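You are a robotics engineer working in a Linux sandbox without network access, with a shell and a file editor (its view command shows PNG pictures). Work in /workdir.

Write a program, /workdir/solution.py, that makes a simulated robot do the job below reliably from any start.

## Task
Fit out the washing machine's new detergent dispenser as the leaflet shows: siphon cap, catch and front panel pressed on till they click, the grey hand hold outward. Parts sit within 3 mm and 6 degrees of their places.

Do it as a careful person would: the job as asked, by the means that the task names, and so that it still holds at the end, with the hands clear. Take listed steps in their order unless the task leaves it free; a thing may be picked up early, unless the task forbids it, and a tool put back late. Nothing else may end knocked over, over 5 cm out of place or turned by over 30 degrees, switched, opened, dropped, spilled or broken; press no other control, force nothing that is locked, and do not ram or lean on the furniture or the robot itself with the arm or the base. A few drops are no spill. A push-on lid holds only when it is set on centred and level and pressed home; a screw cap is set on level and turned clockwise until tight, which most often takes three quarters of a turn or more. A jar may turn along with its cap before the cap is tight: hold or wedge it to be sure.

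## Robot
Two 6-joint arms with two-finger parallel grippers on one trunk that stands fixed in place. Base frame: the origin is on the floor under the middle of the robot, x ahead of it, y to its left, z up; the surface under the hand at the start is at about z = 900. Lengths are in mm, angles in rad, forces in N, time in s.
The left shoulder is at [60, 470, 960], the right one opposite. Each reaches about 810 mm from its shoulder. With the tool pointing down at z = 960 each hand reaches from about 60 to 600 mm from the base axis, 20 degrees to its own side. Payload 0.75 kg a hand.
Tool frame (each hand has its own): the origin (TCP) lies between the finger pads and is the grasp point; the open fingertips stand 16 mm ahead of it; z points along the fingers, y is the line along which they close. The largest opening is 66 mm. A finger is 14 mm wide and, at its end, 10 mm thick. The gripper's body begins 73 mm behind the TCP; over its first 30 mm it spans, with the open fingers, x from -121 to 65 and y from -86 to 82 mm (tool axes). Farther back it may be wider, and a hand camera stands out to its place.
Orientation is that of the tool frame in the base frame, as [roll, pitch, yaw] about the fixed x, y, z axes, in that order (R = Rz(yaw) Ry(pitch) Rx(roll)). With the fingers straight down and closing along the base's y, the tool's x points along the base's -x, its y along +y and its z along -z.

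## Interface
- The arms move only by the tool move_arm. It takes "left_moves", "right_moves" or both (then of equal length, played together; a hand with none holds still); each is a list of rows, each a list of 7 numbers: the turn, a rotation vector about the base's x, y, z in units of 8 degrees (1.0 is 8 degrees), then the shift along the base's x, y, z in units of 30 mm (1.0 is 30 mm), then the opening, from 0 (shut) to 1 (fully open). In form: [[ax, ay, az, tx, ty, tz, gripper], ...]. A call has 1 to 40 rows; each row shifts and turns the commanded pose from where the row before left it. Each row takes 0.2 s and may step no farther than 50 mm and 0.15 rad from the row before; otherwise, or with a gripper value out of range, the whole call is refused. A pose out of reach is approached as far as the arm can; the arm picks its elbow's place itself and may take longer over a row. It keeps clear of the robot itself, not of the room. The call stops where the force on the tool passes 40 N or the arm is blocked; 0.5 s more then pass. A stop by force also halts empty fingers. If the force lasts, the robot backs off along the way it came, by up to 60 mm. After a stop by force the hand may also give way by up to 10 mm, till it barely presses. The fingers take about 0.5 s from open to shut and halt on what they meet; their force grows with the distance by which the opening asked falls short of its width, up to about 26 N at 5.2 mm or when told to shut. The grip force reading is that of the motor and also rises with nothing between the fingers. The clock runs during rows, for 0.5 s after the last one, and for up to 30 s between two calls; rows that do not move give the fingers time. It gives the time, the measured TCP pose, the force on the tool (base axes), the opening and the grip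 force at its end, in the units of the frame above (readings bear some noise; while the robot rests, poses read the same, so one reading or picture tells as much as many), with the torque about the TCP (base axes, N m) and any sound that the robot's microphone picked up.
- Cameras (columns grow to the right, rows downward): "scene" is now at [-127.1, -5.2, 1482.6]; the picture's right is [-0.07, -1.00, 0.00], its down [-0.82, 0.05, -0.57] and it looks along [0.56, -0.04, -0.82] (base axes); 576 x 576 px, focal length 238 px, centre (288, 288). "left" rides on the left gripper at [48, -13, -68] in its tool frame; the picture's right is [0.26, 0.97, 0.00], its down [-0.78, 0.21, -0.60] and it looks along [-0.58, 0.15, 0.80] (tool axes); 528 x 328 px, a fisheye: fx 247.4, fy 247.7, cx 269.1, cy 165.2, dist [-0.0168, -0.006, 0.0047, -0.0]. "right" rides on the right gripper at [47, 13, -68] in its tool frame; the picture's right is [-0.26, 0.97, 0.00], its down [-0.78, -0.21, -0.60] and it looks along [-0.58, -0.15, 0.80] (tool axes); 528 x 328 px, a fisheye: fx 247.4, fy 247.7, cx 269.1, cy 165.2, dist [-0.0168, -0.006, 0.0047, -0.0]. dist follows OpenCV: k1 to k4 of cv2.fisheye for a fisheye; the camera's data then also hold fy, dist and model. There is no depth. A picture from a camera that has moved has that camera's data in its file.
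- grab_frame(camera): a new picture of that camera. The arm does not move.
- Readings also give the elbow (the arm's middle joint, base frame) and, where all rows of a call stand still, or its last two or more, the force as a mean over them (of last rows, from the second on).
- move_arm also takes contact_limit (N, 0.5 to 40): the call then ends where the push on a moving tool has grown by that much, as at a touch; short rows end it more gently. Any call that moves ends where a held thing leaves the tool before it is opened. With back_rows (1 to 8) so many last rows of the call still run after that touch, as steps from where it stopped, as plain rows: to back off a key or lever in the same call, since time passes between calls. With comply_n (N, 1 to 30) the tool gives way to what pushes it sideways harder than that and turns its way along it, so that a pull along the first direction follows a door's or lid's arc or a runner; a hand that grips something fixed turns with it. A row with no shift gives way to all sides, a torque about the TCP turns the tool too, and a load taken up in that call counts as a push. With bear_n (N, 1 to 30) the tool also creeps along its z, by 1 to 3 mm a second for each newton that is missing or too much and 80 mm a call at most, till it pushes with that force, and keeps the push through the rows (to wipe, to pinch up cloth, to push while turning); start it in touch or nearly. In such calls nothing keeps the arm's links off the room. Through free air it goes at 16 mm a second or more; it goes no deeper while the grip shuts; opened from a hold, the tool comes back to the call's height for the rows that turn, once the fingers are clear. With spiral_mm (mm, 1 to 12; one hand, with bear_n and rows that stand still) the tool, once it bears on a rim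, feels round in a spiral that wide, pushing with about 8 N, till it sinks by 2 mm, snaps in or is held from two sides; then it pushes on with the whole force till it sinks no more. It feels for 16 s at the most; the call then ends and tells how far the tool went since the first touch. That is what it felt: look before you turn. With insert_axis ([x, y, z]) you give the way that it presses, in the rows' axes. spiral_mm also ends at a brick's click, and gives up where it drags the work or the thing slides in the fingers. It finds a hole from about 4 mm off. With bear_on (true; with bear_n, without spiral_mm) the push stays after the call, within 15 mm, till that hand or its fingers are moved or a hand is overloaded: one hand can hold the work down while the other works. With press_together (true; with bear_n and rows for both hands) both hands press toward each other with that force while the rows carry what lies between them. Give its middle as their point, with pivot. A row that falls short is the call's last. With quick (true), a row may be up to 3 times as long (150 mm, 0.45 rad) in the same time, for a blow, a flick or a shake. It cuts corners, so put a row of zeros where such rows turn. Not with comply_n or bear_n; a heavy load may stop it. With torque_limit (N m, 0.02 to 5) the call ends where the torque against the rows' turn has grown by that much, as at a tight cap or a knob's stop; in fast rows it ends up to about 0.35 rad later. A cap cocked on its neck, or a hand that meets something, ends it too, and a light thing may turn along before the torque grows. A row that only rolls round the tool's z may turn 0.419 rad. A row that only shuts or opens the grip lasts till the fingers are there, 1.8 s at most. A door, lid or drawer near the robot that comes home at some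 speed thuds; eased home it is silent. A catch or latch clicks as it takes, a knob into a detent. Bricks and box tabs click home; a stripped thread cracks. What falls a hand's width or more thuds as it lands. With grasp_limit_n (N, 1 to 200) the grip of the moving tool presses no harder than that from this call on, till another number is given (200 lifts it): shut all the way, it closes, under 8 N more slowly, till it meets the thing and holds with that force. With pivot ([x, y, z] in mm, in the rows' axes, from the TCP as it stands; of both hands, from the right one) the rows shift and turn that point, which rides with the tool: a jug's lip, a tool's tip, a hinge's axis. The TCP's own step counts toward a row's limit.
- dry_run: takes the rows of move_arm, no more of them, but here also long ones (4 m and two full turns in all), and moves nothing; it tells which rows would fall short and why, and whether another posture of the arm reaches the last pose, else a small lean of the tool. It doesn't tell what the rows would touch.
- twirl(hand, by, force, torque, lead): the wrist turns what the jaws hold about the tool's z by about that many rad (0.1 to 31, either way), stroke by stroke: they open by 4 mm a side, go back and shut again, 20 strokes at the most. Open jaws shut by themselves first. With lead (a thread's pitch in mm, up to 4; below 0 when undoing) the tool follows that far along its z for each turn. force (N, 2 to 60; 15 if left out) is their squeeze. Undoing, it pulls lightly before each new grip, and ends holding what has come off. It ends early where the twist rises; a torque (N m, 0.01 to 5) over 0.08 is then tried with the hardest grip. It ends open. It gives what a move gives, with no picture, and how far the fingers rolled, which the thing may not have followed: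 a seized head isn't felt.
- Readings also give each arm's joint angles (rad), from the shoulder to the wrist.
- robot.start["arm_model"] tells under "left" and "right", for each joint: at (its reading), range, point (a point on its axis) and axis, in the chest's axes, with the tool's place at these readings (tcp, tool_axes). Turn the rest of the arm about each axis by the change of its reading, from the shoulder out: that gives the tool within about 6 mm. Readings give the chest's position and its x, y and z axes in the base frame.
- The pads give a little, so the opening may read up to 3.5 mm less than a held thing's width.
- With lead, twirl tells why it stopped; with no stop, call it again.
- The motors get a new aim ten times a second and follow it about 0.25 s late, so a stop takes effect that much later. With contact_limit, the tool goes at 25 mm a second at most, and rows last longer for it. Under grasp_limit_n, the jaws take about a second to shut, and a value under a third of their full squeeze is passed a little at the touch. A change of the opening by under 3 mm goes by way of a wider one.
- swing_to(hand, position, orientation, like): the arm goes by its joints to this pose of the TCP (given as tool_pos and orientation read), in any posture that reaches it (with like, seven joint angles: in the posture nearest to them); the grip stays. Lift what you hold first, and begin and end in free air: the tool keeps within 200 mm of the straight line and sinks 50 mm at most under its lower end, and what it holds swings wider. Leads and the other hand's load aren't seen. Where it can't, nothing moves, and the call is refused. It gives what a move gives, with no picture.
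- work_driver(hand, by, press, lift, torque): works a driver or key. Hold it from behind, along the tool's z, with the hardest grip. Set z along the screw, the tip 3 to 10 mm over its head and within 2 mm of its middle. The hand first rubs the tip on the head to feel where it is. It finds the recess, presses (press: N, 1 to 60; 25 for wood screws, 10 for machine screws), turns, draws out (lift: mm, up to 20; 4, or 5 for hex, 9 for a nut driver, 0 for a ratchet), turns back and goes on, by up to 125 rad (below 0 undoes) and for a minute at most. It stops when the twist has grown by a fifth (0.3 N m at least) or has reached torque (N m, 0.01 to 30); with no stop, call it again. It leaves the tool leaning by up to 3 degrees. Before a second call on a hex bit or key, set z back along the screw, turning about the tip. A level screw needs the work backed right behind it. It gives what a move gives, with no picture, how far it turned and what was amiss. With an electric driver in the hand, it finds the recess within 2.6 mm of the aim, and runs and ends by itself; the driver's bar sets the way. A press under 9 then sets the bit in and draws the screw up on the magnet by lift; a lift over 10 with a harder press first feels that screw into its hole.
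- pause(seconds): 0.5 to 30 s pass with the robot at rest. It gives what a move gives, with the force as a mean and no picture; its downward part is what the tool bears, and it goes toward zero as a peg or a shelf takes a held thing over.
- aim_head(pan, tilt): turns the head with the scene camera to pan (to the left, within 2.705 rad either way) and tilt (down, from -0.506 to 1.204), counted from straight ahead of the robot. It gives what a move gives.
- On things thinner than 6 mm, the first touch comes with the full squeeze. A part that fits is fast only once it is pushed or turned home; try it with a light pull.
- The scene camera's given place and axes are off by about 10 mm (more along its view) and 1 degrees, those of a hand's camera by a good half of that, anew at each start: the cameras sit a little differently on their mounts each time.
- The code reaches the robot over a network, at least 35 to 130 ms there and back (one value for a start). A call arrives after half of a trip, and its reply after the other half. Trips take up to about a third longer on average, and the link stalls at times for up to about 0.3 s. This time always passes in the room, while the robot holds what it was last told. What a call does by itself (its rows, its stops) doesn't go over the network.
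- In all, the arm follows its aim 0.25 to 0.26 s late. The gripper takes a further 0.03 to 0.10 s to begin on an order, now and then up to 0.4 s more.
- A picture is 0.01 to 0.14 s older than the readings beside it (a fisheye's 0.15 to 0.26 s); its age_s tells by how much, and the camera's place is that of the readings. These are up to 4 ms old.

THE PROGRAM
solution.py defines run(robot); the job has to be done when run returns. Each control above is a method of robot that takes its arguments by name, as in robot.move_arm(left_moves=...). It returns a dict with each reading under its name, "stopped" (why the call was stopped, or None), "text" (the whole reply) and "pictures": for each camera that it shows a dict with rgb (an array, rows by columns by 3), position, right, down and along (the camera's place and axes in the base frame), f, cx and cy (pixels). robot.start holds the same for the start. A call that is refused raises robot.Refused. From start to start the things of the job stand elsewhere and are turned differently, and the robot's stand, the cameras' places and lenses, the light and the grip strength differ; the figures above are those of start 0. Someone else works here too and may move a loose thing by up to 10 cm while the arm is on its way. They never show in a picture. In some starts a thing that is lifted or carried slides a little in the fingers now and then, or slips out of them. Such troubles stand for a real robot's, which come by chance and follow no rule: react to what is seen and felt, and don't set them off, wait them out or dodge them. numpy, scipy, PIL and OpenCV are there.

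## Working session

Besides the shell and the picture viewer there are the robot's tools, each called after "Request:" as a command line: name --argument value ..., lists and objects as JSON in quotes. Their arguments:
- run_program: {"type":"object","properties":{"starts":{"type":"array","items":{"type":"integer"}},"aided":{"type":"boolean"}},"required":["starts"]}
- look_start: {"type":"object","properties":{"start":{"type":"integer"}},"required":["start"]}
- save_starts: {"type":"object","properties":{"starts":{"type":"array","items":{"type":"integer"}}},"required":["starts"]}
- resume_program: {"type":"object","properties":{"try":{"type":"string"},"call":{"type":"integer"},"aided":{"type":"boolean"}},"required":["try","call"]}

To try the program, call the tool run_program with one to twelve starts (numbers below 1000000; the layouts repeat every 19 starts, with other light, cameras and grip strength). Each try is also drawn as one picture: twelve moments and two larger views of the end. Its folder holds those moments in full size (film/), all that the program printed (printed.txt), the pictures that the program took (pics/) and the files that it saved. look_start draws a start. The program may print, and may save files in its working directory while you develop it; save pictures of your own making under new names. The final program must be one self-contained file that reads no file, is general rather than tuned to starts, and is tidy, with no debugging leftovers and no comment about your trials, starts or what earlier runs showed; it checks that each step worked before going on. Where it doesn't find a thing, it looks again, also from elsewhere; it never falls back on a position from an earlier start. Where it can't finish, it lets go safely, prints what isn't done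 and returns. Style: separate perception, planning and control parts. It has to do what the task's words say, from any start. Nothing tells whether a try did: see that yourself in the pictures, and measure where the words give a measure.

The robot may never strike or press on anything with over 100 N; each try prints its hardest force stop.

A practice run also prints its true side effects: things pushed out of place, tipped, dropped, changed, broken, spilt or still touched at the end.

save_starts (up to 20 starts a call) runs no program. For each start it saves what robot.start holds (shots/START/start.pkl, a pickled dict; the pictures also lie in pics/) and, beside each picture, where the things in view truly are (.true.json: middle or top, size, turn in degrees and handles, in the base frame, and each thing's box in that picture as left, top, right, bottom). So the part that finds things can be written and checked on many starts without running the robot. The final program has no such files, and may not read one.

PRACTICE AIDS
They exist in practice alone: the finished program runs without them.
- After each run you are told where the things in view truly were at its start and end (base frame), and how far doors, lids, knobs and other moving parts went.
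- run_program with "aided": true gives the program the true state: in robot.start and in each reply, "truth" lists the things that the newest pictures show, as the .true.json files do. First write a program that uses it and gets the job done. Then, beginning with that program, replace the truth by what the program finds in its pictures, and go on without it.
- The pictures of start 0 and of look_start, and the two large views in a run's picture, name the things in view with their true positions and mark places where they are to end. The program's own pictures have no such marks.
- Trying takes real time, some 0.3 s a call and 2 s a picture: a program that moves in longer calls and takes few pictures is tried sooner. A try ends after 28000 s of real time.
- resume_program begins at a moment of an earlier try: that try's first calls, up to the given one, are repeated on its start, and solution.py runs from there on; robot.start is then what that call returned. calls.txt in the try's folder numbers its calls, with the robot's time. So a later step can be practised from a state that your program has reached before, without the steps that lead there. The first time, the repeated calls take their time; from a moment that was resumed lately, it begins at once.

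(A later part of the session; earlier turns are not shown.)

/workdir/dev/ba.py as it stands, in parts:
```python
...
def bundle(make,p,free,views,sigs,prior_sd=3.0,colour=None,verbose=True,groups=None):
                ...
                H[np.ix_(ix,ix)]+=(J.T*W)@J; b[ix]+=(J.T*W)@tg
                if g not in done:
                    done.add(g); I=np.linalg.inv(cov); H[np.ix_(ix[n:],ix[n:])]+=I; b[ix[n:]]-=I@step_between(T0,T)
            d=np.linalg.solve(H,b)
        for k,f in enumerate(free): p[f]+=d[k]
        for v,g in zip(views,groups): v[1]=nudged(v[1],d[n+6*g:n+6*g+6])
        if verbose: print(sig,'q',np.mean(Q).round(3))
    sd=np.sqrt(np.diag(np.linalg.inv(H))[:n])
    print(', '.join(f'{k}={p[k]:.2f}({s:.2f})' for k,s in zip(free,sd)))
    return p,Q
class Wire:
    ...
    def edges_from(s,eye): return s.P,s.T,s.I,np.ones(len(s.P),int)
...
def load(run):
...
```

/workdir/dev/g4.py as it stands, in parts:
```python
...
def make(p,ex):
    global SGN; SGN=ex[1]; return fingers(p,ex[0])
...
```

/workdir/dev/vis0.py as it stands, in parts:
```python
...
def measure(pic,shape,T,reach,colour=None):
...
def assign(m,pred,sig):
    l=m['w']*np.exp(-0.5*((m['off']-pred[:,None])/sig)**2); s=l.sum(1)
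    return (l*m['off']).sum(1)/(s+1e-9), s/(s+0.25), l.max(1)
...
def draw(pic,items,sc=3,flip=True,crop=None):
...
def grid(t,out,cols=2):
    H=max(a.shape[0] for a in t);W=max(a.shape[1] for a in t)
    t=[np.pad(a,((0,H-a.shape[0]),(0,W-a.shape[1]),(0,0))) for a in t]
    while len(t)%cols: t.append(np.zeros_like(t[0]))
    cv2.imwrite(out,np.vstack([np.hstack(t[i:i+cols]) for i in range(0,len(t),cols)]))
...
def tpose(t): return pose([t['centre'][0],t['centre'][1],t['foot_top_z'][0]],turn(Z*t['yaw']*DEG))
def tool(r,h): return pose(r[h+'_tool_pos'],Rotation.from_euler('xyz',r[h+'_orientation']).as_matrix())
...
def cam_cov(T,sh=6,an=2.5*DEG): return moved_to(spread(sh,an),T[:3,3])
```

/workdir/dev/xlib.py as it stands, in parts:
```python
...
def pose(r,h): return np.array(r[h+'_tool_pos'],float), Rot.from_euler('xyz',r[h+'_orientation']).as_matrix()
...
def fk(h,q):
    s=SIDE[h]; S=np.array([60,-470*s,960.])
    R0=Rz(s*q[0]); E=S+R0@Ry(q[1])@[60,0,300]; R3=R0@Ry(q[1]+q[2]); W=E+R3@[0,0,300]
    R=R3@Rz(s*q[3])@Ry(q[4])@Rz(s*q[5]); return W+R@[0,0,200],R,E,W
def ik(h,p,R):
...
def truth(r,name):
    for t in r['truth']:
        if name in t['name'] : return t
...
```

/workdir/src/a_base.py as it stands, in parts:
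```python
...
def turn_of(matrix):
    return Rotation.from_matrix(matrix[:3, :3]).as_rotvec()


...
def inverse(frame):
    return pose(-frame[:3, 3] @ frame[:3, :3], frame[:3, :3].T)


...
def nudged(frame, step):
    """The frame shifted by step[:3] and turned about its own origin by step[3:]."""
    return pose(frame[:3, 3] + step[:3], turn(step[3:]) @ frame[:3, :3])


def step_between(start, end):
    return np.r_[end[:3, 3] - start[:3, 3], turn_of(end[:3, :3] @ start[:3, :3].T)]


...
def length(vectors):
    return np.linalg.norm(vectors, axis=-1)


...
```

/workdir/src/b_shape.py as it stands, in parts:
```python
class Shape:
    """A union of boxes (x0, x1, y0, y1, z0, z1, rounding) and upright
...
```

View /workdir/view/a.png

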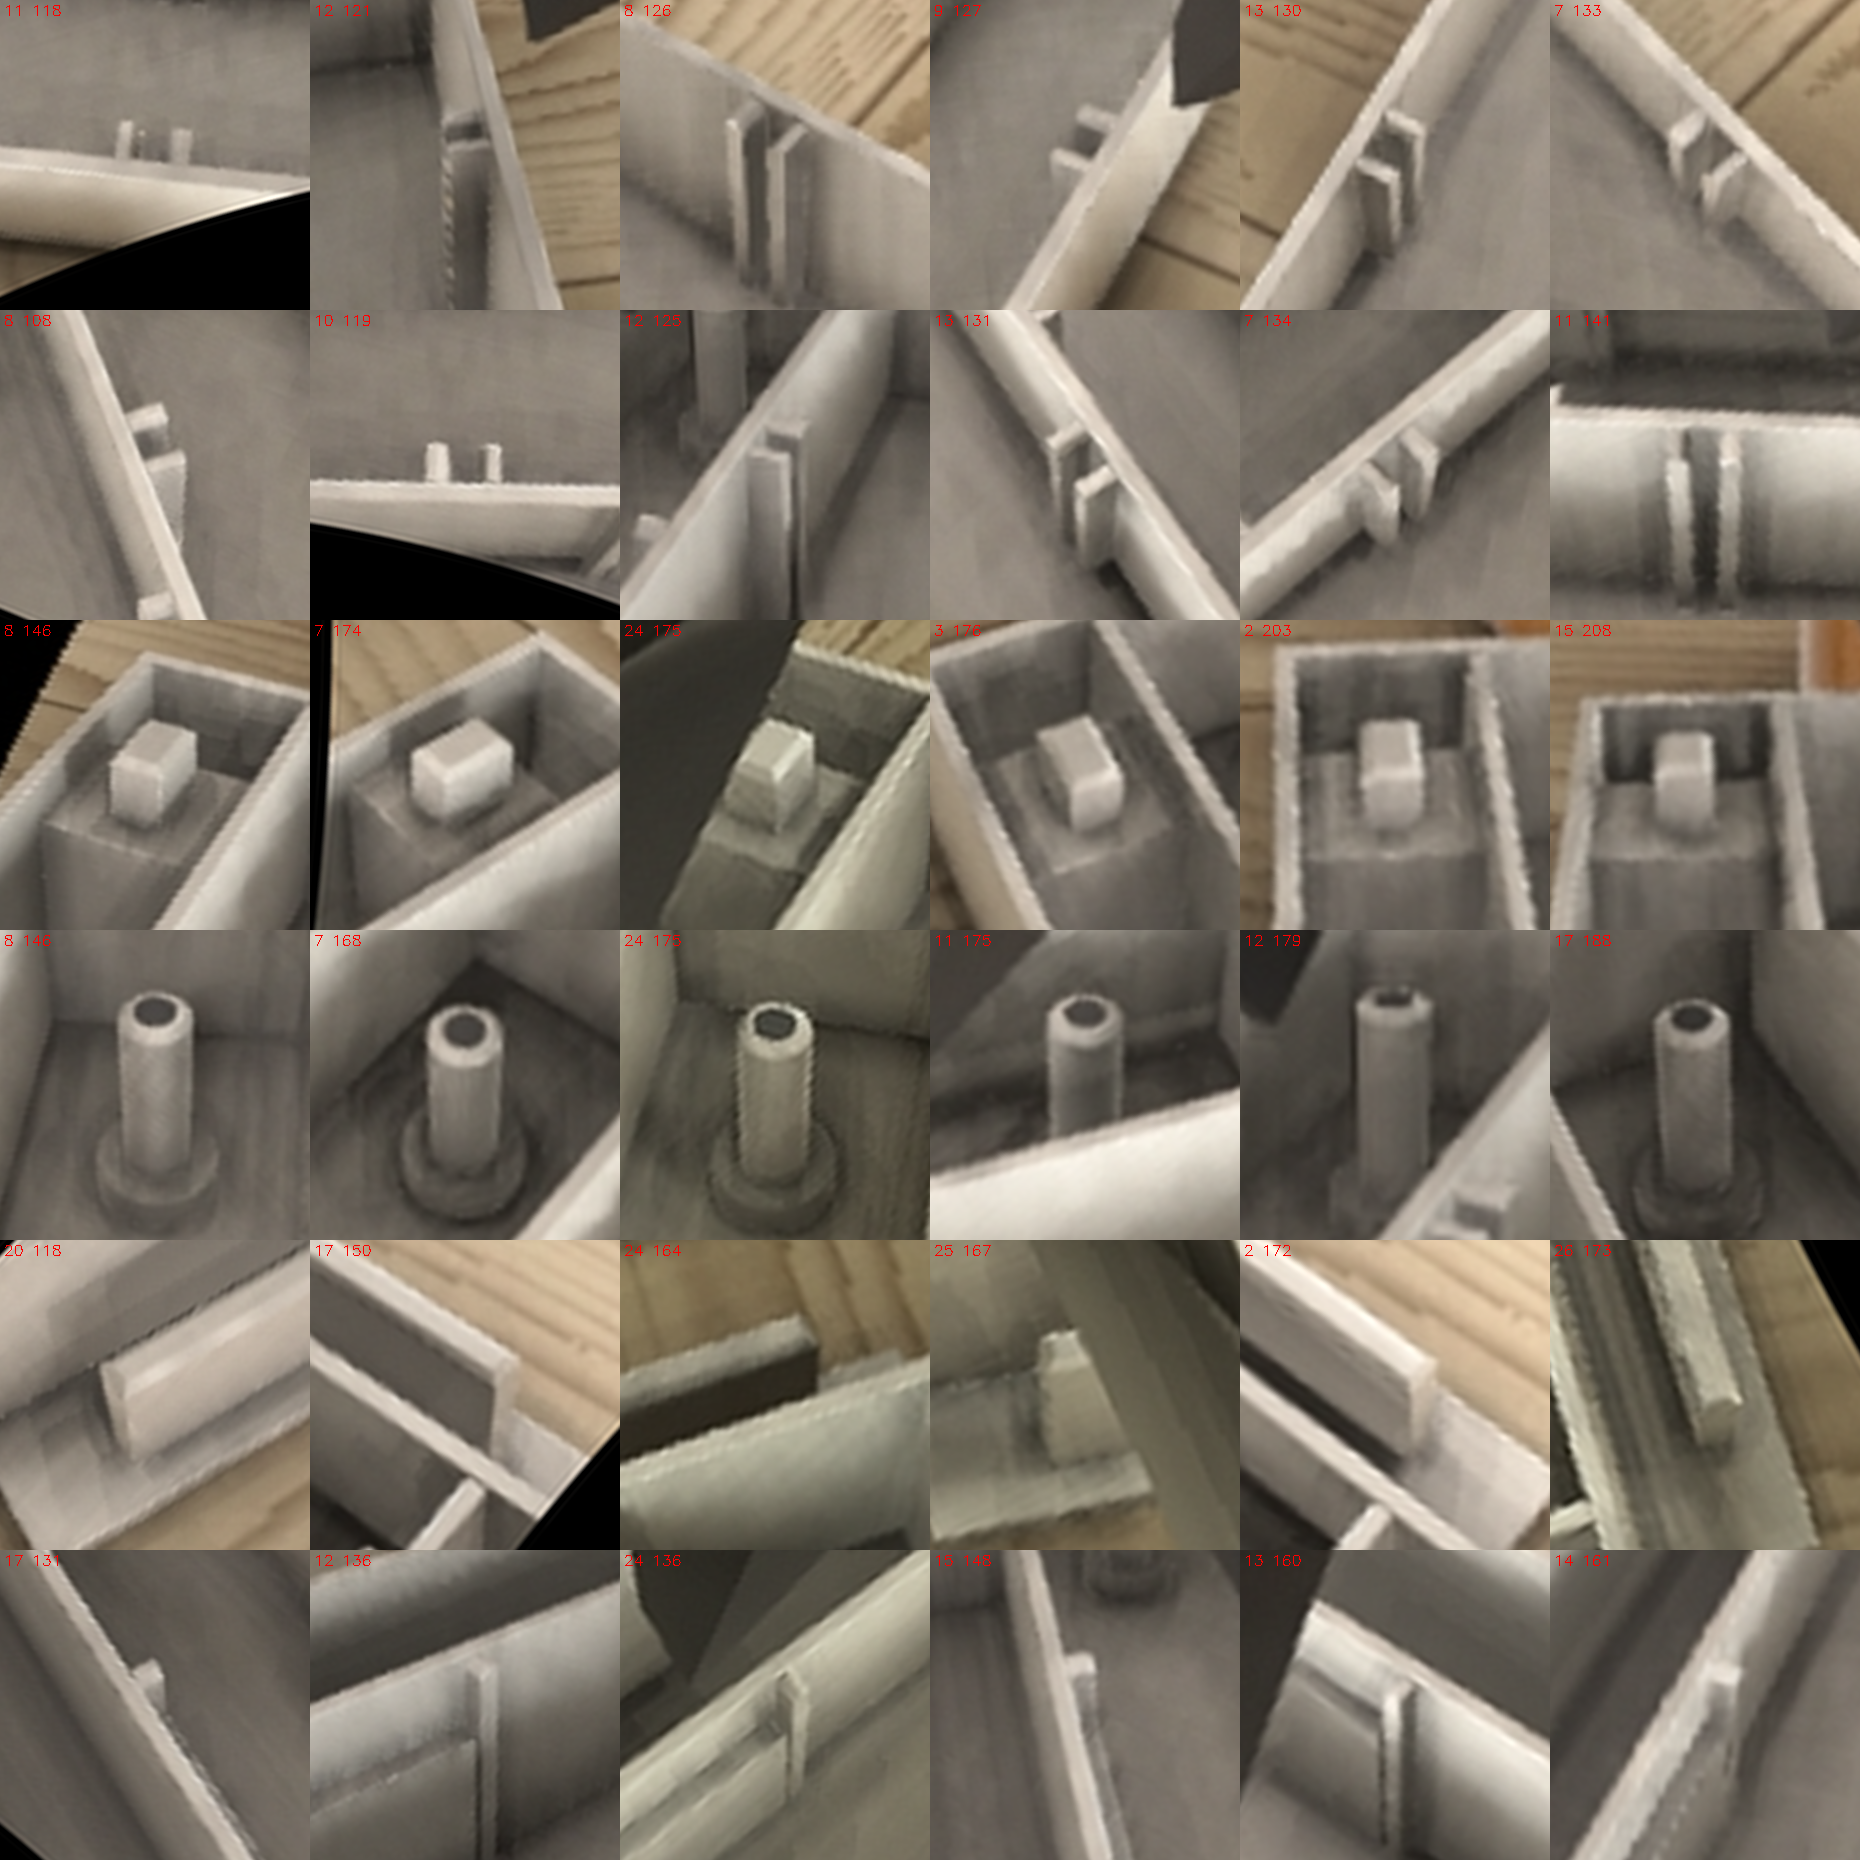

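```bash
cd /workdir; cat > dev/ba2.py <<'E'
from ba import *
def allpts(s,eye):
    h=s.hides; s.hides=lambda p,e:np.zeros(len(p),bool)
    P=s.edges_from(eye)[0]; s.hides=h; A=np.full((len(s.last_seen),3),np.nan); A[s.last_seen]=P; return A
def bundle2(make,p,free,views,sigs,prior_sd=2.0,colour=None,crease=0.0,verbose=True,groups=None,fixpose=False):
    p=dict(p); p0=dict(p); groups=groups or list(range(len(views))); G=max(groups)+1; n=len(free)
    for sig in sigs:
        S=make(p); Sd=[make({**p,k:p[k]+1e-5}) for k in free]; Ms=[]
        for (pic,T,T0,cov,ex),g in zip(views,groups):
            m=measure(pic,S,T,np.ceil(2.5*sig),colour); eye=inverse(T)[:3,3]
            A0=allpts(S,eye); A=A0[m['idx']]; Jp=np.zeros((len(A),n))
            for k,s in enumerate(Sd):
                B=allpts(s,eye)
                if len(B)!=len(A0): print('count',free[k]); continue
                d=np.nan_to_num((B[m['idx']]-A)/1e-5); d[length(d)>20]=0; Jp[:,k]=((d@T[:3,:3].T)*m['J3']).sum(1)
            Ms.append((m,np.c_[Jp,m['J3'],np.cross(m['Pc']-T[:3,3],m['J3'])],np.r_[np.arange(n),n+6*g+np.arange(6)]))
        d=np.zeros(n+6*G)
        for it in range(6):
            H=np.zeros((len(d),len(d))); b=np.zeros(len(d)); H[:n,:n]+=np.eye(n)/prior_sd**2; b[:n]-=np.array([p[k]-p0[k] for k in free])/prior_sd**2; Q=[]; done=set()
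            for (m,J,ix),(pic,T,T0,cov,ex),g in zip(Ms,views,groups):
                tg,w,q=assign(m,J@d[ix],sig); W=w/(sig*sig*4)*np.where(m['kind']%2,1,crease); Q.append(q[m['kind']%2==1].mean() if len(q) else 0)
                H[np.ix_(ix,ix)]+=(J.T*W)@J; b[ix]+=(J.T*W)@tg
                if g not in done:
                    done.add(g); I=np.linalg.inv(cov); H[np.ix_(ix[n:],ix[n:])]+=I; b[ix[n:]]-=I@step_between(T0,T)
            d=np.linalg.solve(H,b)
        for k,f in enumerate(free): p[f]+=d[k]
        for v,g in zip(views,groups): v[1]=nudged(v[1],d[n+6*g:n+6*g+6])
        if verbose: print(sig,'q',np.mean(Q).round(3),flush=True)
    sd=np.sqrt(np.diag(np.linalg.inv(H))[:n])
    print(', '.join(f'{k}={p[k]:.2f}({s:.2f})' for k,s in zip(free,sd)))
    return p,Q
DP2=dict(x0=-92.2,w=2.8,H=45,d1=39.7,d2=-11.3,fl=3,footw=50,footh=3.5,tx=-108,tt=3,tw=31,th=24,
  gx=32.8,gs=2.3,gt=2.2,gd=6,gh=42,lx=-33.5,ls=42,lt=2,ld=4,lh=42,ledge=32,ledged=3,
  px=81.1,py=13.7,pr=5.1,ph=37.4,cr=9.5,ch=7.6,bx0=76.7,bh=38,qx=88.2,qy=53.5,qa=6,qb=4,qh=51,W=70,x1=118)
def disp2(p,spacing=2.0):
    g=type('P',(),p); W=g.W; x1=g.x1; h=g.w/2
    B=[(g.x0,x1,-W,W,0,g.fl,0),(g.x0,x1,-W,-W+g.w,0,g.H,0),(g.x0,x1,W-g.w,W,0,g.H,0),(g.x0,g.x0+g.w,-W,W,0,g.H,0),(x1-g.w,x1,-W,W,0,g.H,0),
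       (g.x0+1,x1-1,g.d1-h,g.d1+h,1,g.H,0),(g.x0+1,x1-1,g.d2-h,g.d2+h,1,g.H,0),(-118,g.x0+1,-g.footw,g.footw,0,g.footh,0),(g.tx-g.tt,g.tx+g.tt,-g.tw,g.tw,1,g.th,1.2),
       (g.bx0,x1-1,g.d1,W-1,1,g.bh,0),(g.qx-g.qa,g.qx+g.qa,g.qy-g.qb,g.qy+g.qb,g.bh-2,g.qh-1.5,0),(g.qx-g.qa+1.5,g.qx+g.qa-1.5,g.qy-g.qb+1.5,g.qy+g.qb-1.5,g.bh,g.qh,0)]
    for a,b in((g.gx-g.gs-g.gt,g.gx-g.gs),(g.gx+g.gs,g.gx+g.gs+g.gt)): B+=[(a,b,-W+1,-W+g.w+g.gd,1,g.gh,0),(a,b,g.d2-h-g.gd,g.d2,1,g.gh,0)]
    for a,b in((g.lx-g.ls-g.lt,g.lx-g.ls),(g.lx+g.ls,g.lx+g.ls+g.lt)): B+=[(a,b,g.d2,g.d2+h+g.ld,1,g.lh,0),(a,b,g.d1-h-g.ld,g.d1,1,g.lh,0)]
    B+=[(g.lx-g.ls+1,g.lx+g.ls-1,g.d2,g.d2+h+g.ledged,1,g.ledge,0),(g.lx-g.ls+1,g.lx+g.ls-1,g.d1-h-g.ledged,g.d1,1,g.ledge,0)]
    return Shape(B,[(g.px,g.py,g.pr,1,g.ph-1.5,0),(g.px,g.py,g.pr-1.5,1,g.ph,0),(g.px,g.py,g.cr,1,g.ch,0)],spacing)
E
cat > dev/g7.py <<'E'
from ba2 import *
import time
p0,views=pickle.load(open('dev/disp_ba.pkl','rb')); rng=np.random.default_rng(0)
p={k:v+rng.uniform(-.01,.01) for k,v in DP2.items()}; t=time.time()
p,Q=bundle2(lambda p:disp2(p,3),p,[k for k in p if k not in('fl','x1')],views,(2,1.5,1.2,1,.8,.8,.7),crease=0.05)
print(np.round(Q,2),time.time()-t); pickle.dump((p,[v[1] for v in views]),open('dev/disp_ba2.pkl','wb'))
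S=disp2(p,1); grid([draw(views[i][0],[(S,views[i][1],(0,0,255))],1.8) for i in (8,7,17,20)],'view/a.png')
E
python3 dev/g7.py
```

```text
2 q 0.785
1.5 q 0.783
1.2 q 0.781
1 q 0.783
0.8 q 0.756
0.8 q 0.767
0.7 q 0.756
x0=-92.16(0.11), w=2.97(0.05), H=44.27(0.26), d1=38.20(0.05), d2=-12.55(0.05), footw=49.72(0.15), footh=4.54(0.43), tx=-108.46(0.16), tt=3.75(0.13), tw=29.82(0.16), th=27.46(0.37), gx=32.79(0.11), gs=2.27(0.09), gt=2.81(0.13), gd=5.49(0.08), gh=43.03(0.33), lx=-33.95(0.11), ls=42.93(0.12), lt=-1.06(0.16), ld=3.92(0.08), lh=43.37(0.35), ledge=30.16(0.51), ledged=3.82(0.12), px=80.89(0.14), py=13.49(0.08), pr=5.10(0.06), ph=39.19(0.33), cr=9.44(0.19), ch=7.93(0.55), bx0=76.94(1.08), bh=37.97(1.14), qx=88.05(0.25), qy=53.53(0.15), qa=5.96(0.20), qb=4.03(0.12), qh=49.76(0.36), W=69.77(0.05)
[0.71 0.76 0.71 0.74 0.75 0.77 0.8  0.83 0.75 0.73 0.82 0.76 0.67 0.76 0.79 0.71 0.71 0.72 0.72 0.82 0.63 0.76 0.78 0.78 0.76 0.63 0.75 0.81 0.8  0.86 0.84] 57.87277698516846
```

View /workdir/view/a.png

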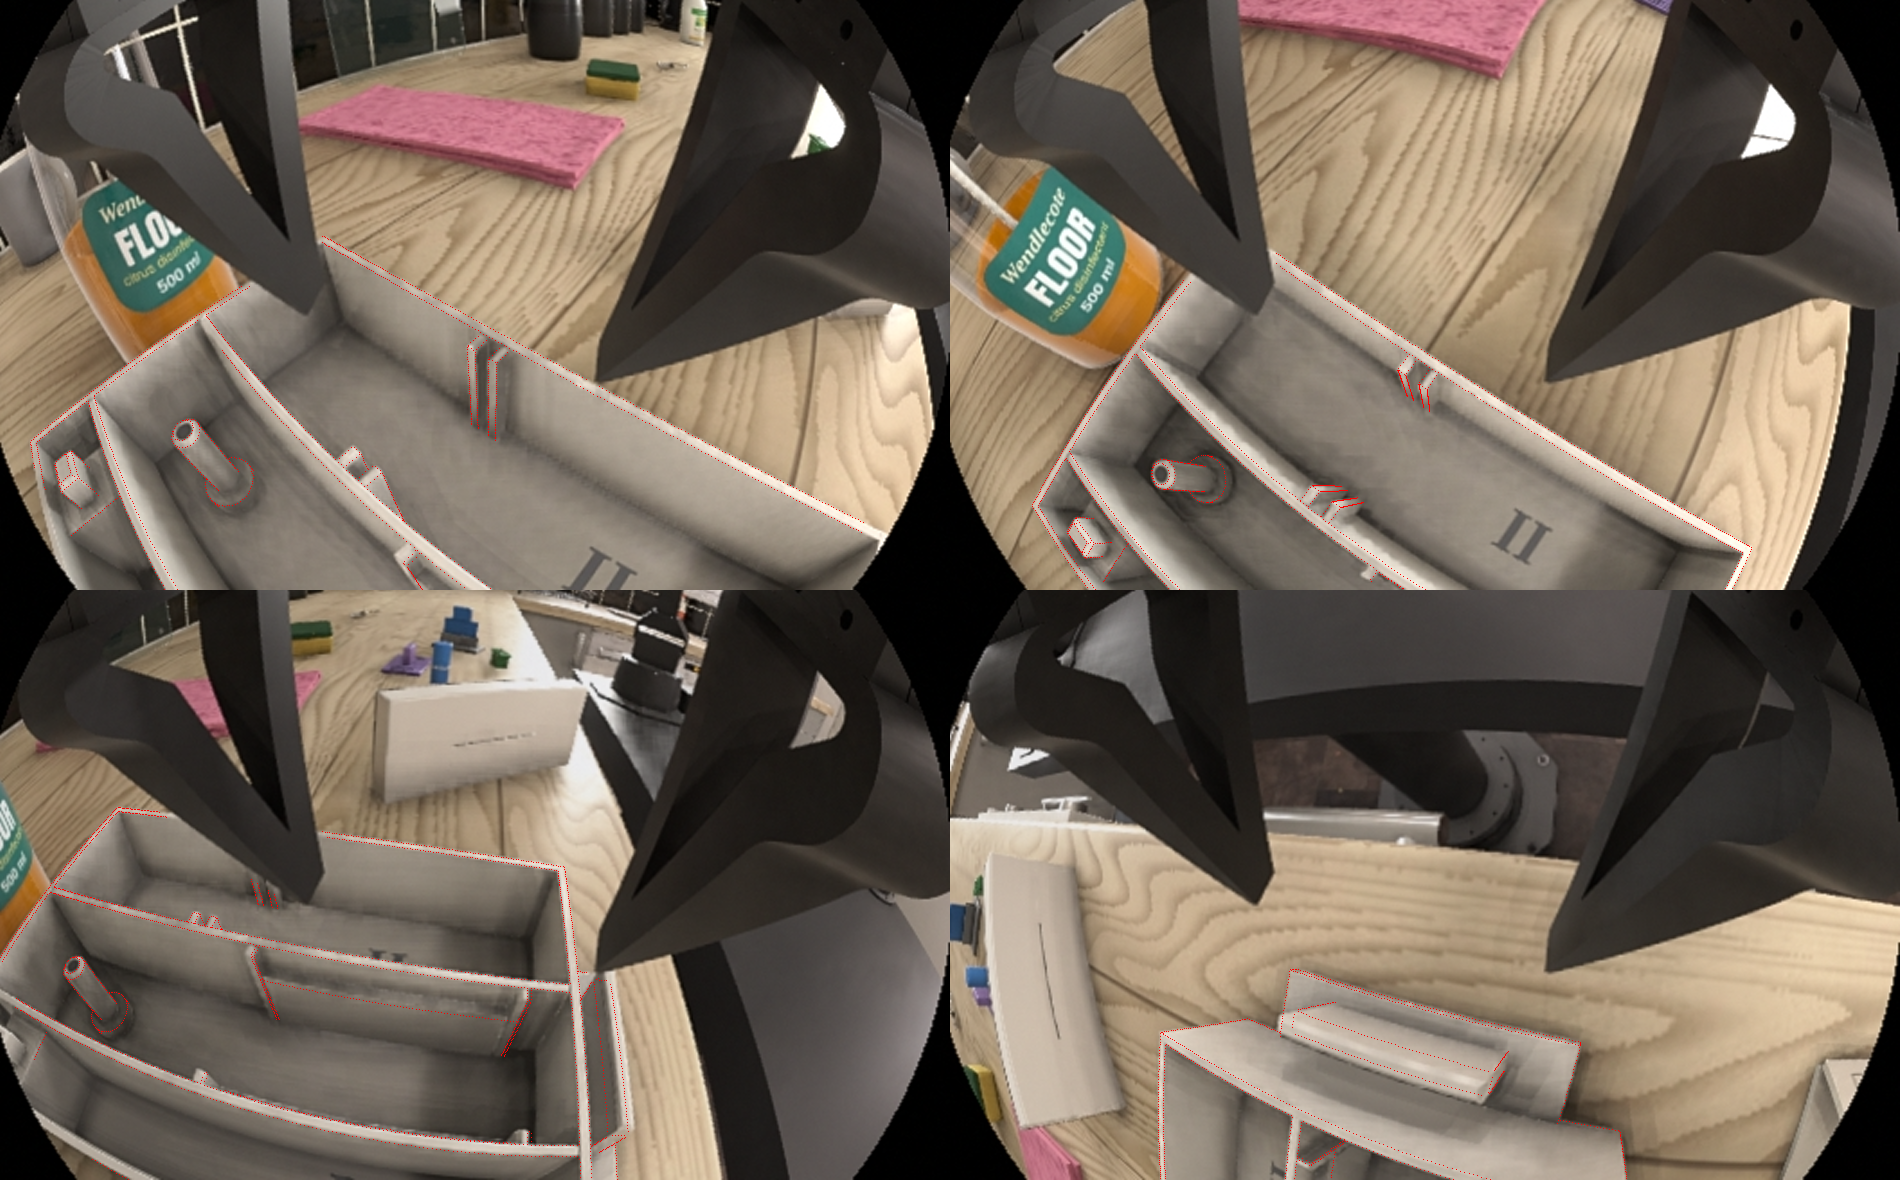

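```bash
cd /workdir; cat > dev/g8.py <<'E'
from ba2 import *
import xlib
p=dict(DP2); p.update(x0=-92,w=3,H=45,d1=38.5,d2=-12.5,footh=5,tx=-107,tt=3,tw=30,th=26,gx=33,gs=2.3,gt=2.6,gd=5.5,gh=44,lx=-33,ls=41,lt=2.5,lh=44,ledge=31,ledged=3.8,px=81,py=13.3,pr=5,ph=40,ch=8.7,bx0=76.5,bh=39,qx=88,qy=53.5,qh=51)
S=disp2(p,3); S6=disp2(p,7); out={}
for run,sel in(('004_start6',range(21)),('003_start0',range(8,14)),('005_start3',None)):
    L=load(run); L=[L[i] for i in sel] if sel else [r for r in L if r['tag'].startswith('fric') or r['tag'].startswith('finger 1') and r['h']=='left']
    rng=np.random.default_rng(0); rows=[]; corr=None
    for r in L:
        pic=r['pic']; W=tpose(truth(r,'detergent')); T0=inverse(pic.camera)@W; cov=cam_cov(T0)
        st=[nudged(T0,rng.multivariate_normal(np.zeros(6),cov*0.6)) for k in range(12 if corr is None or run!='005_start3' else 0)]+([] if corr is None else [corr@T0])
        best=max((fit(pic,S6,T0,cov,(6,4,2.5,1.5,1),start=s) for s in st),key=lambda a:a[1]*len(a[2]['P']))
        T,q,m=fit(pic,S,T0,cov*4,(1.5,1,.8,.8),start=best[0]); corr=T@inverse(T0)
        rows.append(dict(tag=r['tag'],T=T,W=W,q=q,last={k:v for k,v in r['last'].items() if k!='truth'},M=r['M'],cam=pic.camera))
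        print(r['tag'],round(q,2),step_between(tool(r['last'],'left'),W@inverse(T)@inverse(r['M']))*[1,1,1,57.3,57.3,57.3])
    out[run]=rows
pickle.dump(out,open('dev/poses.pkl','wb'))
E
time python3 dev/g8.py
```

```text
004_start6 left [ 48.41 -16.2  -66.91] 0.8989926153195944
004_start6 right [ 47.63  14.99 -76.25] 0.7790660306129599
d 0.62 [-0.97  3.14 -0.35  1.52  0.49 -0.7 ]
disp (0, 0, 30) 0 80 0.63 [-2.13  3.43  4.26  0.87  0.71 -0.54]
disp (0, 0, 30) -45 60 0.65 [ 2.8   4.31 -0.74  2.27  1.09 -1.25]
disp (0, 0, 30) -90 60 0.69 [-0.15  4.07 -1.07  1.67 -0.16 -1.61]
disp (0, 0, 30) 0 55 0.62 [-3.24  1.42 -0.48  1.64  0.57 -1.56]
disp (0, 0, 30) 45 55 0.6 [ 0.04  1.42 -1.23  1.49  0.48 -1.99]
disp (0, 0, 30) 90 65 0.61 [ 0.99 -1.14 -1.36  1.76  0.6  -2.24]
disp (30, -45, 40) 0 85 0.63 [-1.66  5.4   2.87  1.51  0.74 -1.35]
disp (30, -45, 40) -45 60 0.61 [-0.39  4.67 -2.76  1.83  0.41 -1.64]
disp (30, -45, 40) 45 60 0.52 [-3.83  0.97  2.71  1.42  0.71 -1.46]
disp (30, -45, 40) -100 65 0.7 [ 0.63  4.76 -0.09  1.22  0.46 -1.94]
disp (30, -45, 40) 100 65 0.55 [ 0.33 -1.79  1.5   1.52  0.67 -1.29]
disp (30, -45, 40) 0 45 0.46 [-0.71  2.47 -3.24  2.11  0.3  -1.  ]
disp (30, -45, 40) 180 70 0.61 [ 1.56  1.66  3.41  1.45  0.39 -1.33]
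disp (-50, 5, 40) 0 85 0.61 [-4.31  1.53  2.1   1.03  0.71 -1.71]
disp (-50, 5, 40) -45 60 0.59 [ 0.18  4.78 -3.33  1.92  1.09 -1.15]
disp (-50, 5, 40) 45 60 0.53 [-0.57  1.75 -0.75  1.39  0.35 -2.19]
disp (-50, 5, 40) -100 65 0.62 [ 1.16  5.03 -2.73  0.92  0.02 -1.01]
disp (-50, 5, 40) 0 45 0.57 [-1.39  1.8  -0.62  2.21  0.19 -1.09]
disp (-50, 5, 40) 180 70 0.66 [ 3.67  1.26  2.16  1.49  0.37 -1.55]
disp (-108, 0, 20) -45 60 0.51 [ 6.54  2.78  1.29  2.52 -0.08 -1.34]
003_start0 left [ 42.63 -14.31 -65.14] 0.924591633508909
 0.58 [-0.5   0.68  0.83  2.24 -2.57 -3.29]
 0.59 [-6.68 -3.38  0.06  1.74 -3.14 -2.86]
 0.61 [-3.81 -3.91 -1.88  1.21 -2.66 -2.64]
 0.54 [-0.65 -4.08 -0.61  2.43 -1.56 -4.42]
 0.63 [ 0.81  2.68 -1.32  3.21 -2.38 -4.04]
 0.72 [ 1.32  4.24  0.43  2.23 -2.35 -4.17]
005_start3 left [ 47.66 -19.44 -71.97] 0.88058440698581
005_start3 right [ 36.39  17.47 -66.68] 0.8337618331299336
finger 1 0.66 [-3.17  0.57 -0.12 -0.67 -0.13 -2.6 ]
fric 0 3 0.72 [-1.88  1.89 -0.21 -0.84 -0.05 -2.39]
fric 0 7 0.69 [-2.28  0.98 -0.14 -0.81 -0.17 -2.7 ]
fric 0 9 0.7 [-2.71  0.93 -0.24 -0.74 -0.14 -2.75]
fric 0 11 0.66 [-2.66  0.44 -0.29 -0.89 -0.44 -2.78]
fric 0 15 0.65 [-2.63  1.1  -0.29 -0.9  -0.32 -2.78]
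fric 0 19 0.67 [-2.31  1.69 -0.36 -0.83 -0.26 -2.64]
fric 0 21 0.67 [-1.73  2.21 -0.21 -0.74 -0.26 -2.48]
fric 0 23 0.7 [-2.11  1.49 -0.24 -0.75 -0.23 -2.63]
fric 0 27 0.72 [-1.87  1.52 -0.3  -0.78 -0.17 -2.56]
fric 1 3 0.66 [-2.35  1.21  0.25 -0.86 -0.23 -2.63]
fric 1 7 0.66 [-2.36  1.11 -0.42 -0.83 -0.21 -2.67]
fric 1 9 0.66 [-2.55  1.22 -0.26 -0.86 -0.16 -2.58]
fric 1 11 0.68 [-2.28  1.18 -0.68 -0.74 -0.16 -2.6 ]
fric 1 15 0.68 [-2.6   1.34 -0.22 -0.74 -0.35 -2.63]
fric 1 19 0.7 [-2.28  0.85 -0.24 -0.69 -0.27 -2.62]
fric 1 21 0.71 [-1.62  0.62  1.21 -1.01 -0.53 -2.69]
fric 1 23 0.68 [-2.36  1.26  0.4  -0.79 -0.34 -2.61]
fric 1 27 0.65 [-2.61  1.13 -0.32 -0.85 -0.18 -2.56]
fric 2 3 0.69 [-1.81  1.17  0.47 -1.13 -0.09 -2.57]
fric 2 7 0.7 [-2.84  1.41 -0.74 -0.85  0.06 -2.6 ]
fric 2 9 0.68 [-2.67  1.48 -0.64 -0.74 -0.2  -2.57]
fric 2 11 0.68 [-2.4   1.39 -0.19 -0.76 -0.21 -2.58]
fric 2 15 0.63 [-2.91  1.65 -1.29 -0.69 -0.14 -2.64]
fric 2 19 0.67 [-2.09  1.18  0.   -0.84 -0.32 -2.67]
fric 2 21 0.66 [-2.17  0.85 -0.11 -0.81 -0.36 -2.58]
fric 2 23 0.67 [-2.14  0.8  -0.13 -0.89 -0.29 -2.61]
fric 2 27 0.71 [-2.59  1.39 -0.04 -1.07 -0.03 -2.62]
fric 3 3 0.72 [-1.64  1.81 -0.38 -0.66 -0.45 -2.57]
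fric 3 7 0.65 [-2.78  0.79 -0.32 -0.88 -0.25 -2.61]
fric 3 9 0.67 [-2.67  1.24 -0.36 -0.87 -0.18 -2.65]
fric 3 11 0.67 [-2.78  0.95 -0.07 -0.95 -0.16 -2.63]
fric 3 15 0.64 [-2.53  0.93 -0.59 -0.79 -0.07 -2.73]
fric 3 19 0.66 [-2.58  1.38 -0.37 -0.7  -0.22 -2.69]
fric 3 21 0.67 [-2.38  1.13 -0.39 -0.75 -0.28 -2.69]
fric 3 23 0.66 [-2.09  1.59 -0.24 -0.76 -0.4  -2.62]
fric 3 27 0.72 [-1.96  1.55 -0.23 -0.84 -0.28 -2.57]
fric 4 3 0.71 [-2.12  0.99 -0.18 -0.97 -0.23 -2.67]
fric 4 7 0.71 [-2.51  1.6  -0.18 -0.83  0.04 -2.59]
fric 4 9 0.67 [-2.78  1.14 -0.38 -0.84 -0.23 -2.67]
fric 4 11 0.68 [-2.63  1.35 -0.33 -0.63 -0.31 -2.64]
fric 4 15 0.66 [-2.27  1.36 -0.6  -0.73 -0.27 -2.7 ]
fric 4 19 0.65 [-2.24  1.04 -0.48 -0.73 -0.31 -2.68]
fric 4 21 0.67 [-2.05  1.35 -0.13 -0.86 -0.3  -2.69]
fric 4 23 0.7 [-1.98  0.74  0.04 -0.94 -0.26 -2.67]
fric 4 27 0.7 [-2.18  1.21 -0.25 -0.97 -0.03 -2.63]
fric 5 3 0.66 [-2.82  1.03 -0.33 -0.81 -0.34 -2.81]
fric 5 7 0.68 [-2.72  0.92 -0.67 -0.7  -0.29 -2.56]
fric 5 9 0.67 [-2.58  1.05 -0.61 -0.66 -0.29 -2.61]
fric 5 11 0.67 [-2.51  1.47 -0.29 -0.74 -0.24 -2.53]
fric 5 15 0.66 [-2.34  1.73 -0.53 -0.9  -0.14 -2.43]
fric 5 19 0.67 [-2.5   1.31 -0.2  -0.83 -0.28 -3.14]
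fric 5 21 0.67 [-2.45  1.04 -0.32 -0.72 -0.32 -2.68]
fric 5 23 0.68 [-2.61  0.94 -0.41 -0.77 -0.27 -2.79]
fric 5 27 0.66 [-2.77  0.99 -0.47 -0.8  -0.36 -2.72]
real	1m14.039s
user	1m18.682s
sys	0m3.222s
```

```bash
cd /workdir; cat > dev/g9.py <<'E'
from ba2 import *
import xlib
from scipy.optimize import least_squares
D=pickle.load(open('dev/poses.pkl','rb')); K=np.array([1,1,1,57.3,57.3,57.3])
def FK(q): p,R,_,_=xlib.fk('left',q); return pose(p,R)
for run in ('004_start6','003_start0'):
  rows=D[run]
  for r in rows:
    t=tool(r['last'],'left'); r['q']=xlib.ik('left',t[:3,3],t[:3,:3]); r['qr']=np.delete(r['last']['left_joint angles'],2)
  print(np.abs([r['q']-r['qr'] for r in rows]).max(0)*1000)
  def grav(q):
    p,R,E,W=xlib.fk('left',q); S=np.array([60,470,960.]); out=[]
    def U(q):
        p,R,E,W=xlib.fk('left',q); return 0.8*(E[2]+S[2])/2+0.9*(E[2]+W[2])/2+0.9*(W+R@[-10,0,80])[2]
    return np.array([(U(q+1e-4*e)-U(q))/1e-4 for e in np.eye(6)])*9.81e-3
  for r in rows: r['g']=grav(r['q'])
  for mode in ('q','q+mount','q+mount+grav','q+mount+base','q+mount+scale'):
    def res(x,raw=False):
        out=[]
        for r in rows:
            q=r['q']+x[:6]
            if 'grav' in mode: q=q-r['g']*x[15:21]*0.1
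            if 'scale' in mode: q=q+(r['q']-rows[0]['q'])*x[15:21]*0.5
            W=nudged(r['W'],np.r_[x[6:8],0,0,0,x[8]]); M=nudged(r['M'],x[9:15]) if 'mount' in mode else r['M']
            if 'base' in mode: W=nudged(W,x[15:21]*[100,100,100,.5,.5,.5])
            out.append(step_between(FK(q),W@inverse(r['T'])@inverse(M))*K)
        if raw: return np.array(out)
        return np.r_[(np.array(out)/[.7,.7,.7,.25,.25,.25]).ravel(),x[:6]/0.04,x[6:9]/[.4,.4,.006],x[9:15]/[2,2,2,.02,.02,.02],x[15:]/.04]
    s=least_squares(res,np.zeros(21),loss='soft_l1'); x=s.x
    print(run,mode,'rms',res(x,True).std(0),'dq',x[:6]*57.3,'W',x[6:9]*K[[0,1,5]],'M',x[9:15]*K,x[15:]*57.3)
    if mode=='q+mount': print(res(x,True))
E
time python3 dev/g9.py
```

```text
[0.95 3.36 3.03 3.02 1.9  4.2 ]
004_start6 q rms [2.28 2.01 1.93 0.26 0.3  0.45] dq [ 0.14  0.43 -0.52 -0.94  1.28 -1.27] W [-0.24  0.09  0.07] M [0. 0. 0. 0. 0. 0.] [0. 0. 0. 0. 0. 0.]
004_start6 q+mount rms [1.   0.73 1.5  0.24 0.3  0.46] dq [ 0.28  0.33 -0.54 -0.97  1.39 -1.2 ] W [-1.61  0.24 -0.03] M [3.03 0.22 0.2  0.06 0.12 0.05] [0. 0. 0. 0. 0. 0.]
[[ 0.98 -1.1  -0.96  0.06  0.06  0.63]
 [-1.07 -1.21  1.77 -0.55 -0.19  0.46]
 [ 2.04 -0.84 -1.16  0.44  0.47  0.12]
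 [ 0.15 -0.83 -0.46  0.41 -0.87  0.12]
 [-0.7  -0.73  0.62 -0.01  0.01 -0.  ]
 [ 1.44  1.2  -1.06 -0.15  0.01 -0.71]
 [ 1.03 -0.13 -1.31  0.33  0.11 -0.87]
 [-0.32  0.38  1.79  0.05 -0.   -0.15]
 [ 0.79  0.48 -0.81  0.13 -0.05  0.1 ]
 [-1.12  0.03  2.67 -0.01  0.05 -0.13]
 [-0.58  0.46  1.5  -0.21  0.11 -0.12]
 [-0.11 -0.77  1.36  0.17  0.05 -0.09]
 [ 0.22  0.76 -1.32 -0.01  0.04  0.12]
 [-1.62 -0.14  3.14 -0.07 -0.08  0.07]
 [-1.02 -0.65  1.64 -0.09 -0.03  0.04]
 [ 1.16  0.56 -1.81  0.27  0.57  0.68]
 [ 1.    0.63 -1.23 -0.26 -0.25 -0.99]
 [ 0.86  0.24 -1.63 -0.33 -0.47  0.96]
 [-0.96 -0.13  0.85  0.06  0.   -0.02]
 [-0.15 -0.64  1.42 -0.04 -0.09 -0.03]
 [ 1.22  1.3  -0.35  0.29  0.43 -0.19]]
004_start6 q+mount+grav rms [0.95 0.76 1.22 0.23 0.28 0.46] dq [ 0.19  1.36 -1.73 -0.96  1.47 -1.16] W [-0.19  0.07  0.1 ] M [ 2.99  0.25 -0.14  0.08  0.09  0.03] [ 0.   -1.09  2.01 -0.33 -0.19  0.01]
004_start6 q+mount+base rms [1.1  0.63 1.37 0.24 0.28 0.44] dq [ 0.11 -0.31  0.09 -0.7   1.1  -1.21] W [-0.02  0.01  0.01] M [3.31 0.23 1.14 0.08 0.11 0.04] [-1.79  0.61 -0.01 -0.84 -0.19  0.24]
004_start6 q+mount+scale rms [0.91 0.68 1.17 0.24 0.29 0.43] dq [ 0.09  0.84 -0.72 -0.95  1.21 -1.14] W [-0.17  0.05  0.15] M [ 3.1   0.25 -1.21  0.08  0.09  0.03] [-1.09 -1.96 -0.61  0.25 -0.27 -0.14]
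[ 0.79  5.11 12.91  2.78  7.61  3.1 ]
003_start0 q rms [2.19 2.76 1.12 0.22 0.58 0.23] dq [ 1.68 -0.52  0.85 -3.58 -1.04 -2.42] W [ 0.27 -0.29 -0.03] M [0. 0. 0. 0. 0. 0.] [0. 0. 0. 0. 0. 0.]
003_start0 q+mount rms [1.24 1.47 1.09 0.21 0.54 0.22] dq [ 1.41 -0.36  0.02 -3.32 -0.59 -2.02] W [-0.04  0.04  0.07] M [ 2.72 -0.96  3.26 -0.3   0.2   0.5 ] [0. 0. 0. 0. 0. 0.]
[[-0.11  0.7   1.67  0.25  0.14 -0.03]
 [-2.97 -0.33  1.9   0.07 -0.9   0.13]
 [ 0.48  0.15 -0.12 -0.26 -0.41  0.04]
 [ 0.37 -2.52 -0.23  0.05  0.85 -0.16]
 [-0.32 -0.63 -0.61  0.3  -0.06  0.43]
 [ 0.67  2.38 -0.92 -0.19  0.12 -0.24]]
003_start0 q+mount+grav rms [1.23 1.49 1.1  0.19 0.51 0.22] dq [ 1.43 -0.2  -0.46 -3.34 -0.57 -2.03] W [-0.01  0.02  0.06] M [ 2.7  -0.92  3.36 -0.29  0.19  0.5 ] [-0.   -0.18  1.14  0.04  0.56  0.  ]
003_start0 q+mount+base rms [1.18 1.33 0.69 0.19 0.53 0.24] dq [ 1.41 -0.85 -0.32 -3.63 -0.3  -2.2 ] W [ 0.01  0.01 -0.  ] M [ 3.19 -0.92  2.71 -0.35  0.13  0.51] [ 0.74  0.79  3.55 -0.14 -1.36 -0.11]
003_start0 q+mount+scale rms [1.2  1.16 0.79 0.16 0.38 0.29] dq [ 1.19 -0.18 -0.81 -3.23 -0.03 -2.09] W [ 0.04 -0.02  0.06] M [ 3.72 -1.33  5.07 -0.38  0.34  0.59] [-1.76  1.11  1.84 -2.1   0.02 -0.32]
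real	0m31.559s
user	0m30.460s
sys	0m0.152s
```

```bash
cd /workdir; cat > dev/g10.py <<'E'
from ba2 import *
import xlib
D=pickle.load(open('dev/poses.pkl','rb')); K=np.array([1,1,1,57.3,57.3,57.3])
def FK(q): p,R,_,_=xlib.fk('left',q); return pose(p,R)
rows=D['005_start3']; A=[];B=[];C=[];E=[]
for r in rows:
    t=tool(r['last'],'left'); f=FK(np.delete(r['last']['left_joint angles'],2)); tr=r['W']@inverse(r['T'])@inverse(r['M'])
    A.append(step_between(t,tr)*K); B.append(step_between(f,tr)*K); C.append(step_between(t,f)*K)
    cm=inverse(t)@r['cam']; E.append(np.r_[cm[:3,3],turn_of(cm)]*K)
    c=pose(r['last']['chest position'],np.array(r['last']['chest axes']).T)
print(np.std(A,0),np.std(B,0),np.mean(C,0),np.std(C,0),np.mean(E,0),np.std(E,0),sep='\n')
for r in rows[:6]: print(r['last']['chest position'],r['last']['chest axes'])
Cm=np.array([np.r_[(inverse(tool(r['last'],'left'))@r['cam'])[:3,3],turn_of(inverse(tool(r['last'],'left'))@r['cam'])]*K for r in D['004_start6']]); print(Cm.mean(0),Cm.std(0))
E
time python3 dev/g10.py
```

```text
[0.34 0.34 0.34 0.1  0.11 0.1 ]
[0.29 0.43 0.39 0.11 0.13 0.1 ]
[ 0.37 -0.04 -0.55  0.04  0.05 -0.03]
[0.22 0.24 0.33 0.06 0.07 0.05]
[ 48.46 -12.52 -68.33 -31.09 -23.97  72.49]
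[0.17 0.17 0.18 0.05 0.04 0.05]
[-0.0, 0.2, 960.1] [[1.0, 0.0, 0.0], [0.0, 1.0, 0.0], [0.0, 0.0, 1.0]]
[-0.0, 0.2, 960.1] [[1.0, 0.0, 0.0], [0.0, 1.0, 0.0], [0.0, 0.0, 1.0]]
[-0.0, 0.2, 960.1] [[1.0, 0.0, 0.0], [0.0, 1.0, 0.0], [0.0, 0.0, 1.0]]
[-0.0, 0.2, 960.1] [[1.0, 0.0, 0.0], [0.0, 1.0, 0.0], [0.0, 0.0, 1.0]]
[-0.0, 0.2, 960.1] [[1.0, 0.0, 0.0], [0.0, 1.0, 0.0], [0.0, 0.0, 1.0]]
[-0.0, 0.2, 960.1] [[1.0, 0.0, 0.0], [0.0, 1.0, 0.0], [0.0, 0.0, 1.0]]
[ 47.26 -12.38 -68.03 -31.16 -24.    72.5 ] [0.81 0.69 0.25 0.07 0.06 0.06]
real	0m1.526s
user	0m0.949s
sys	0m0.133s
```

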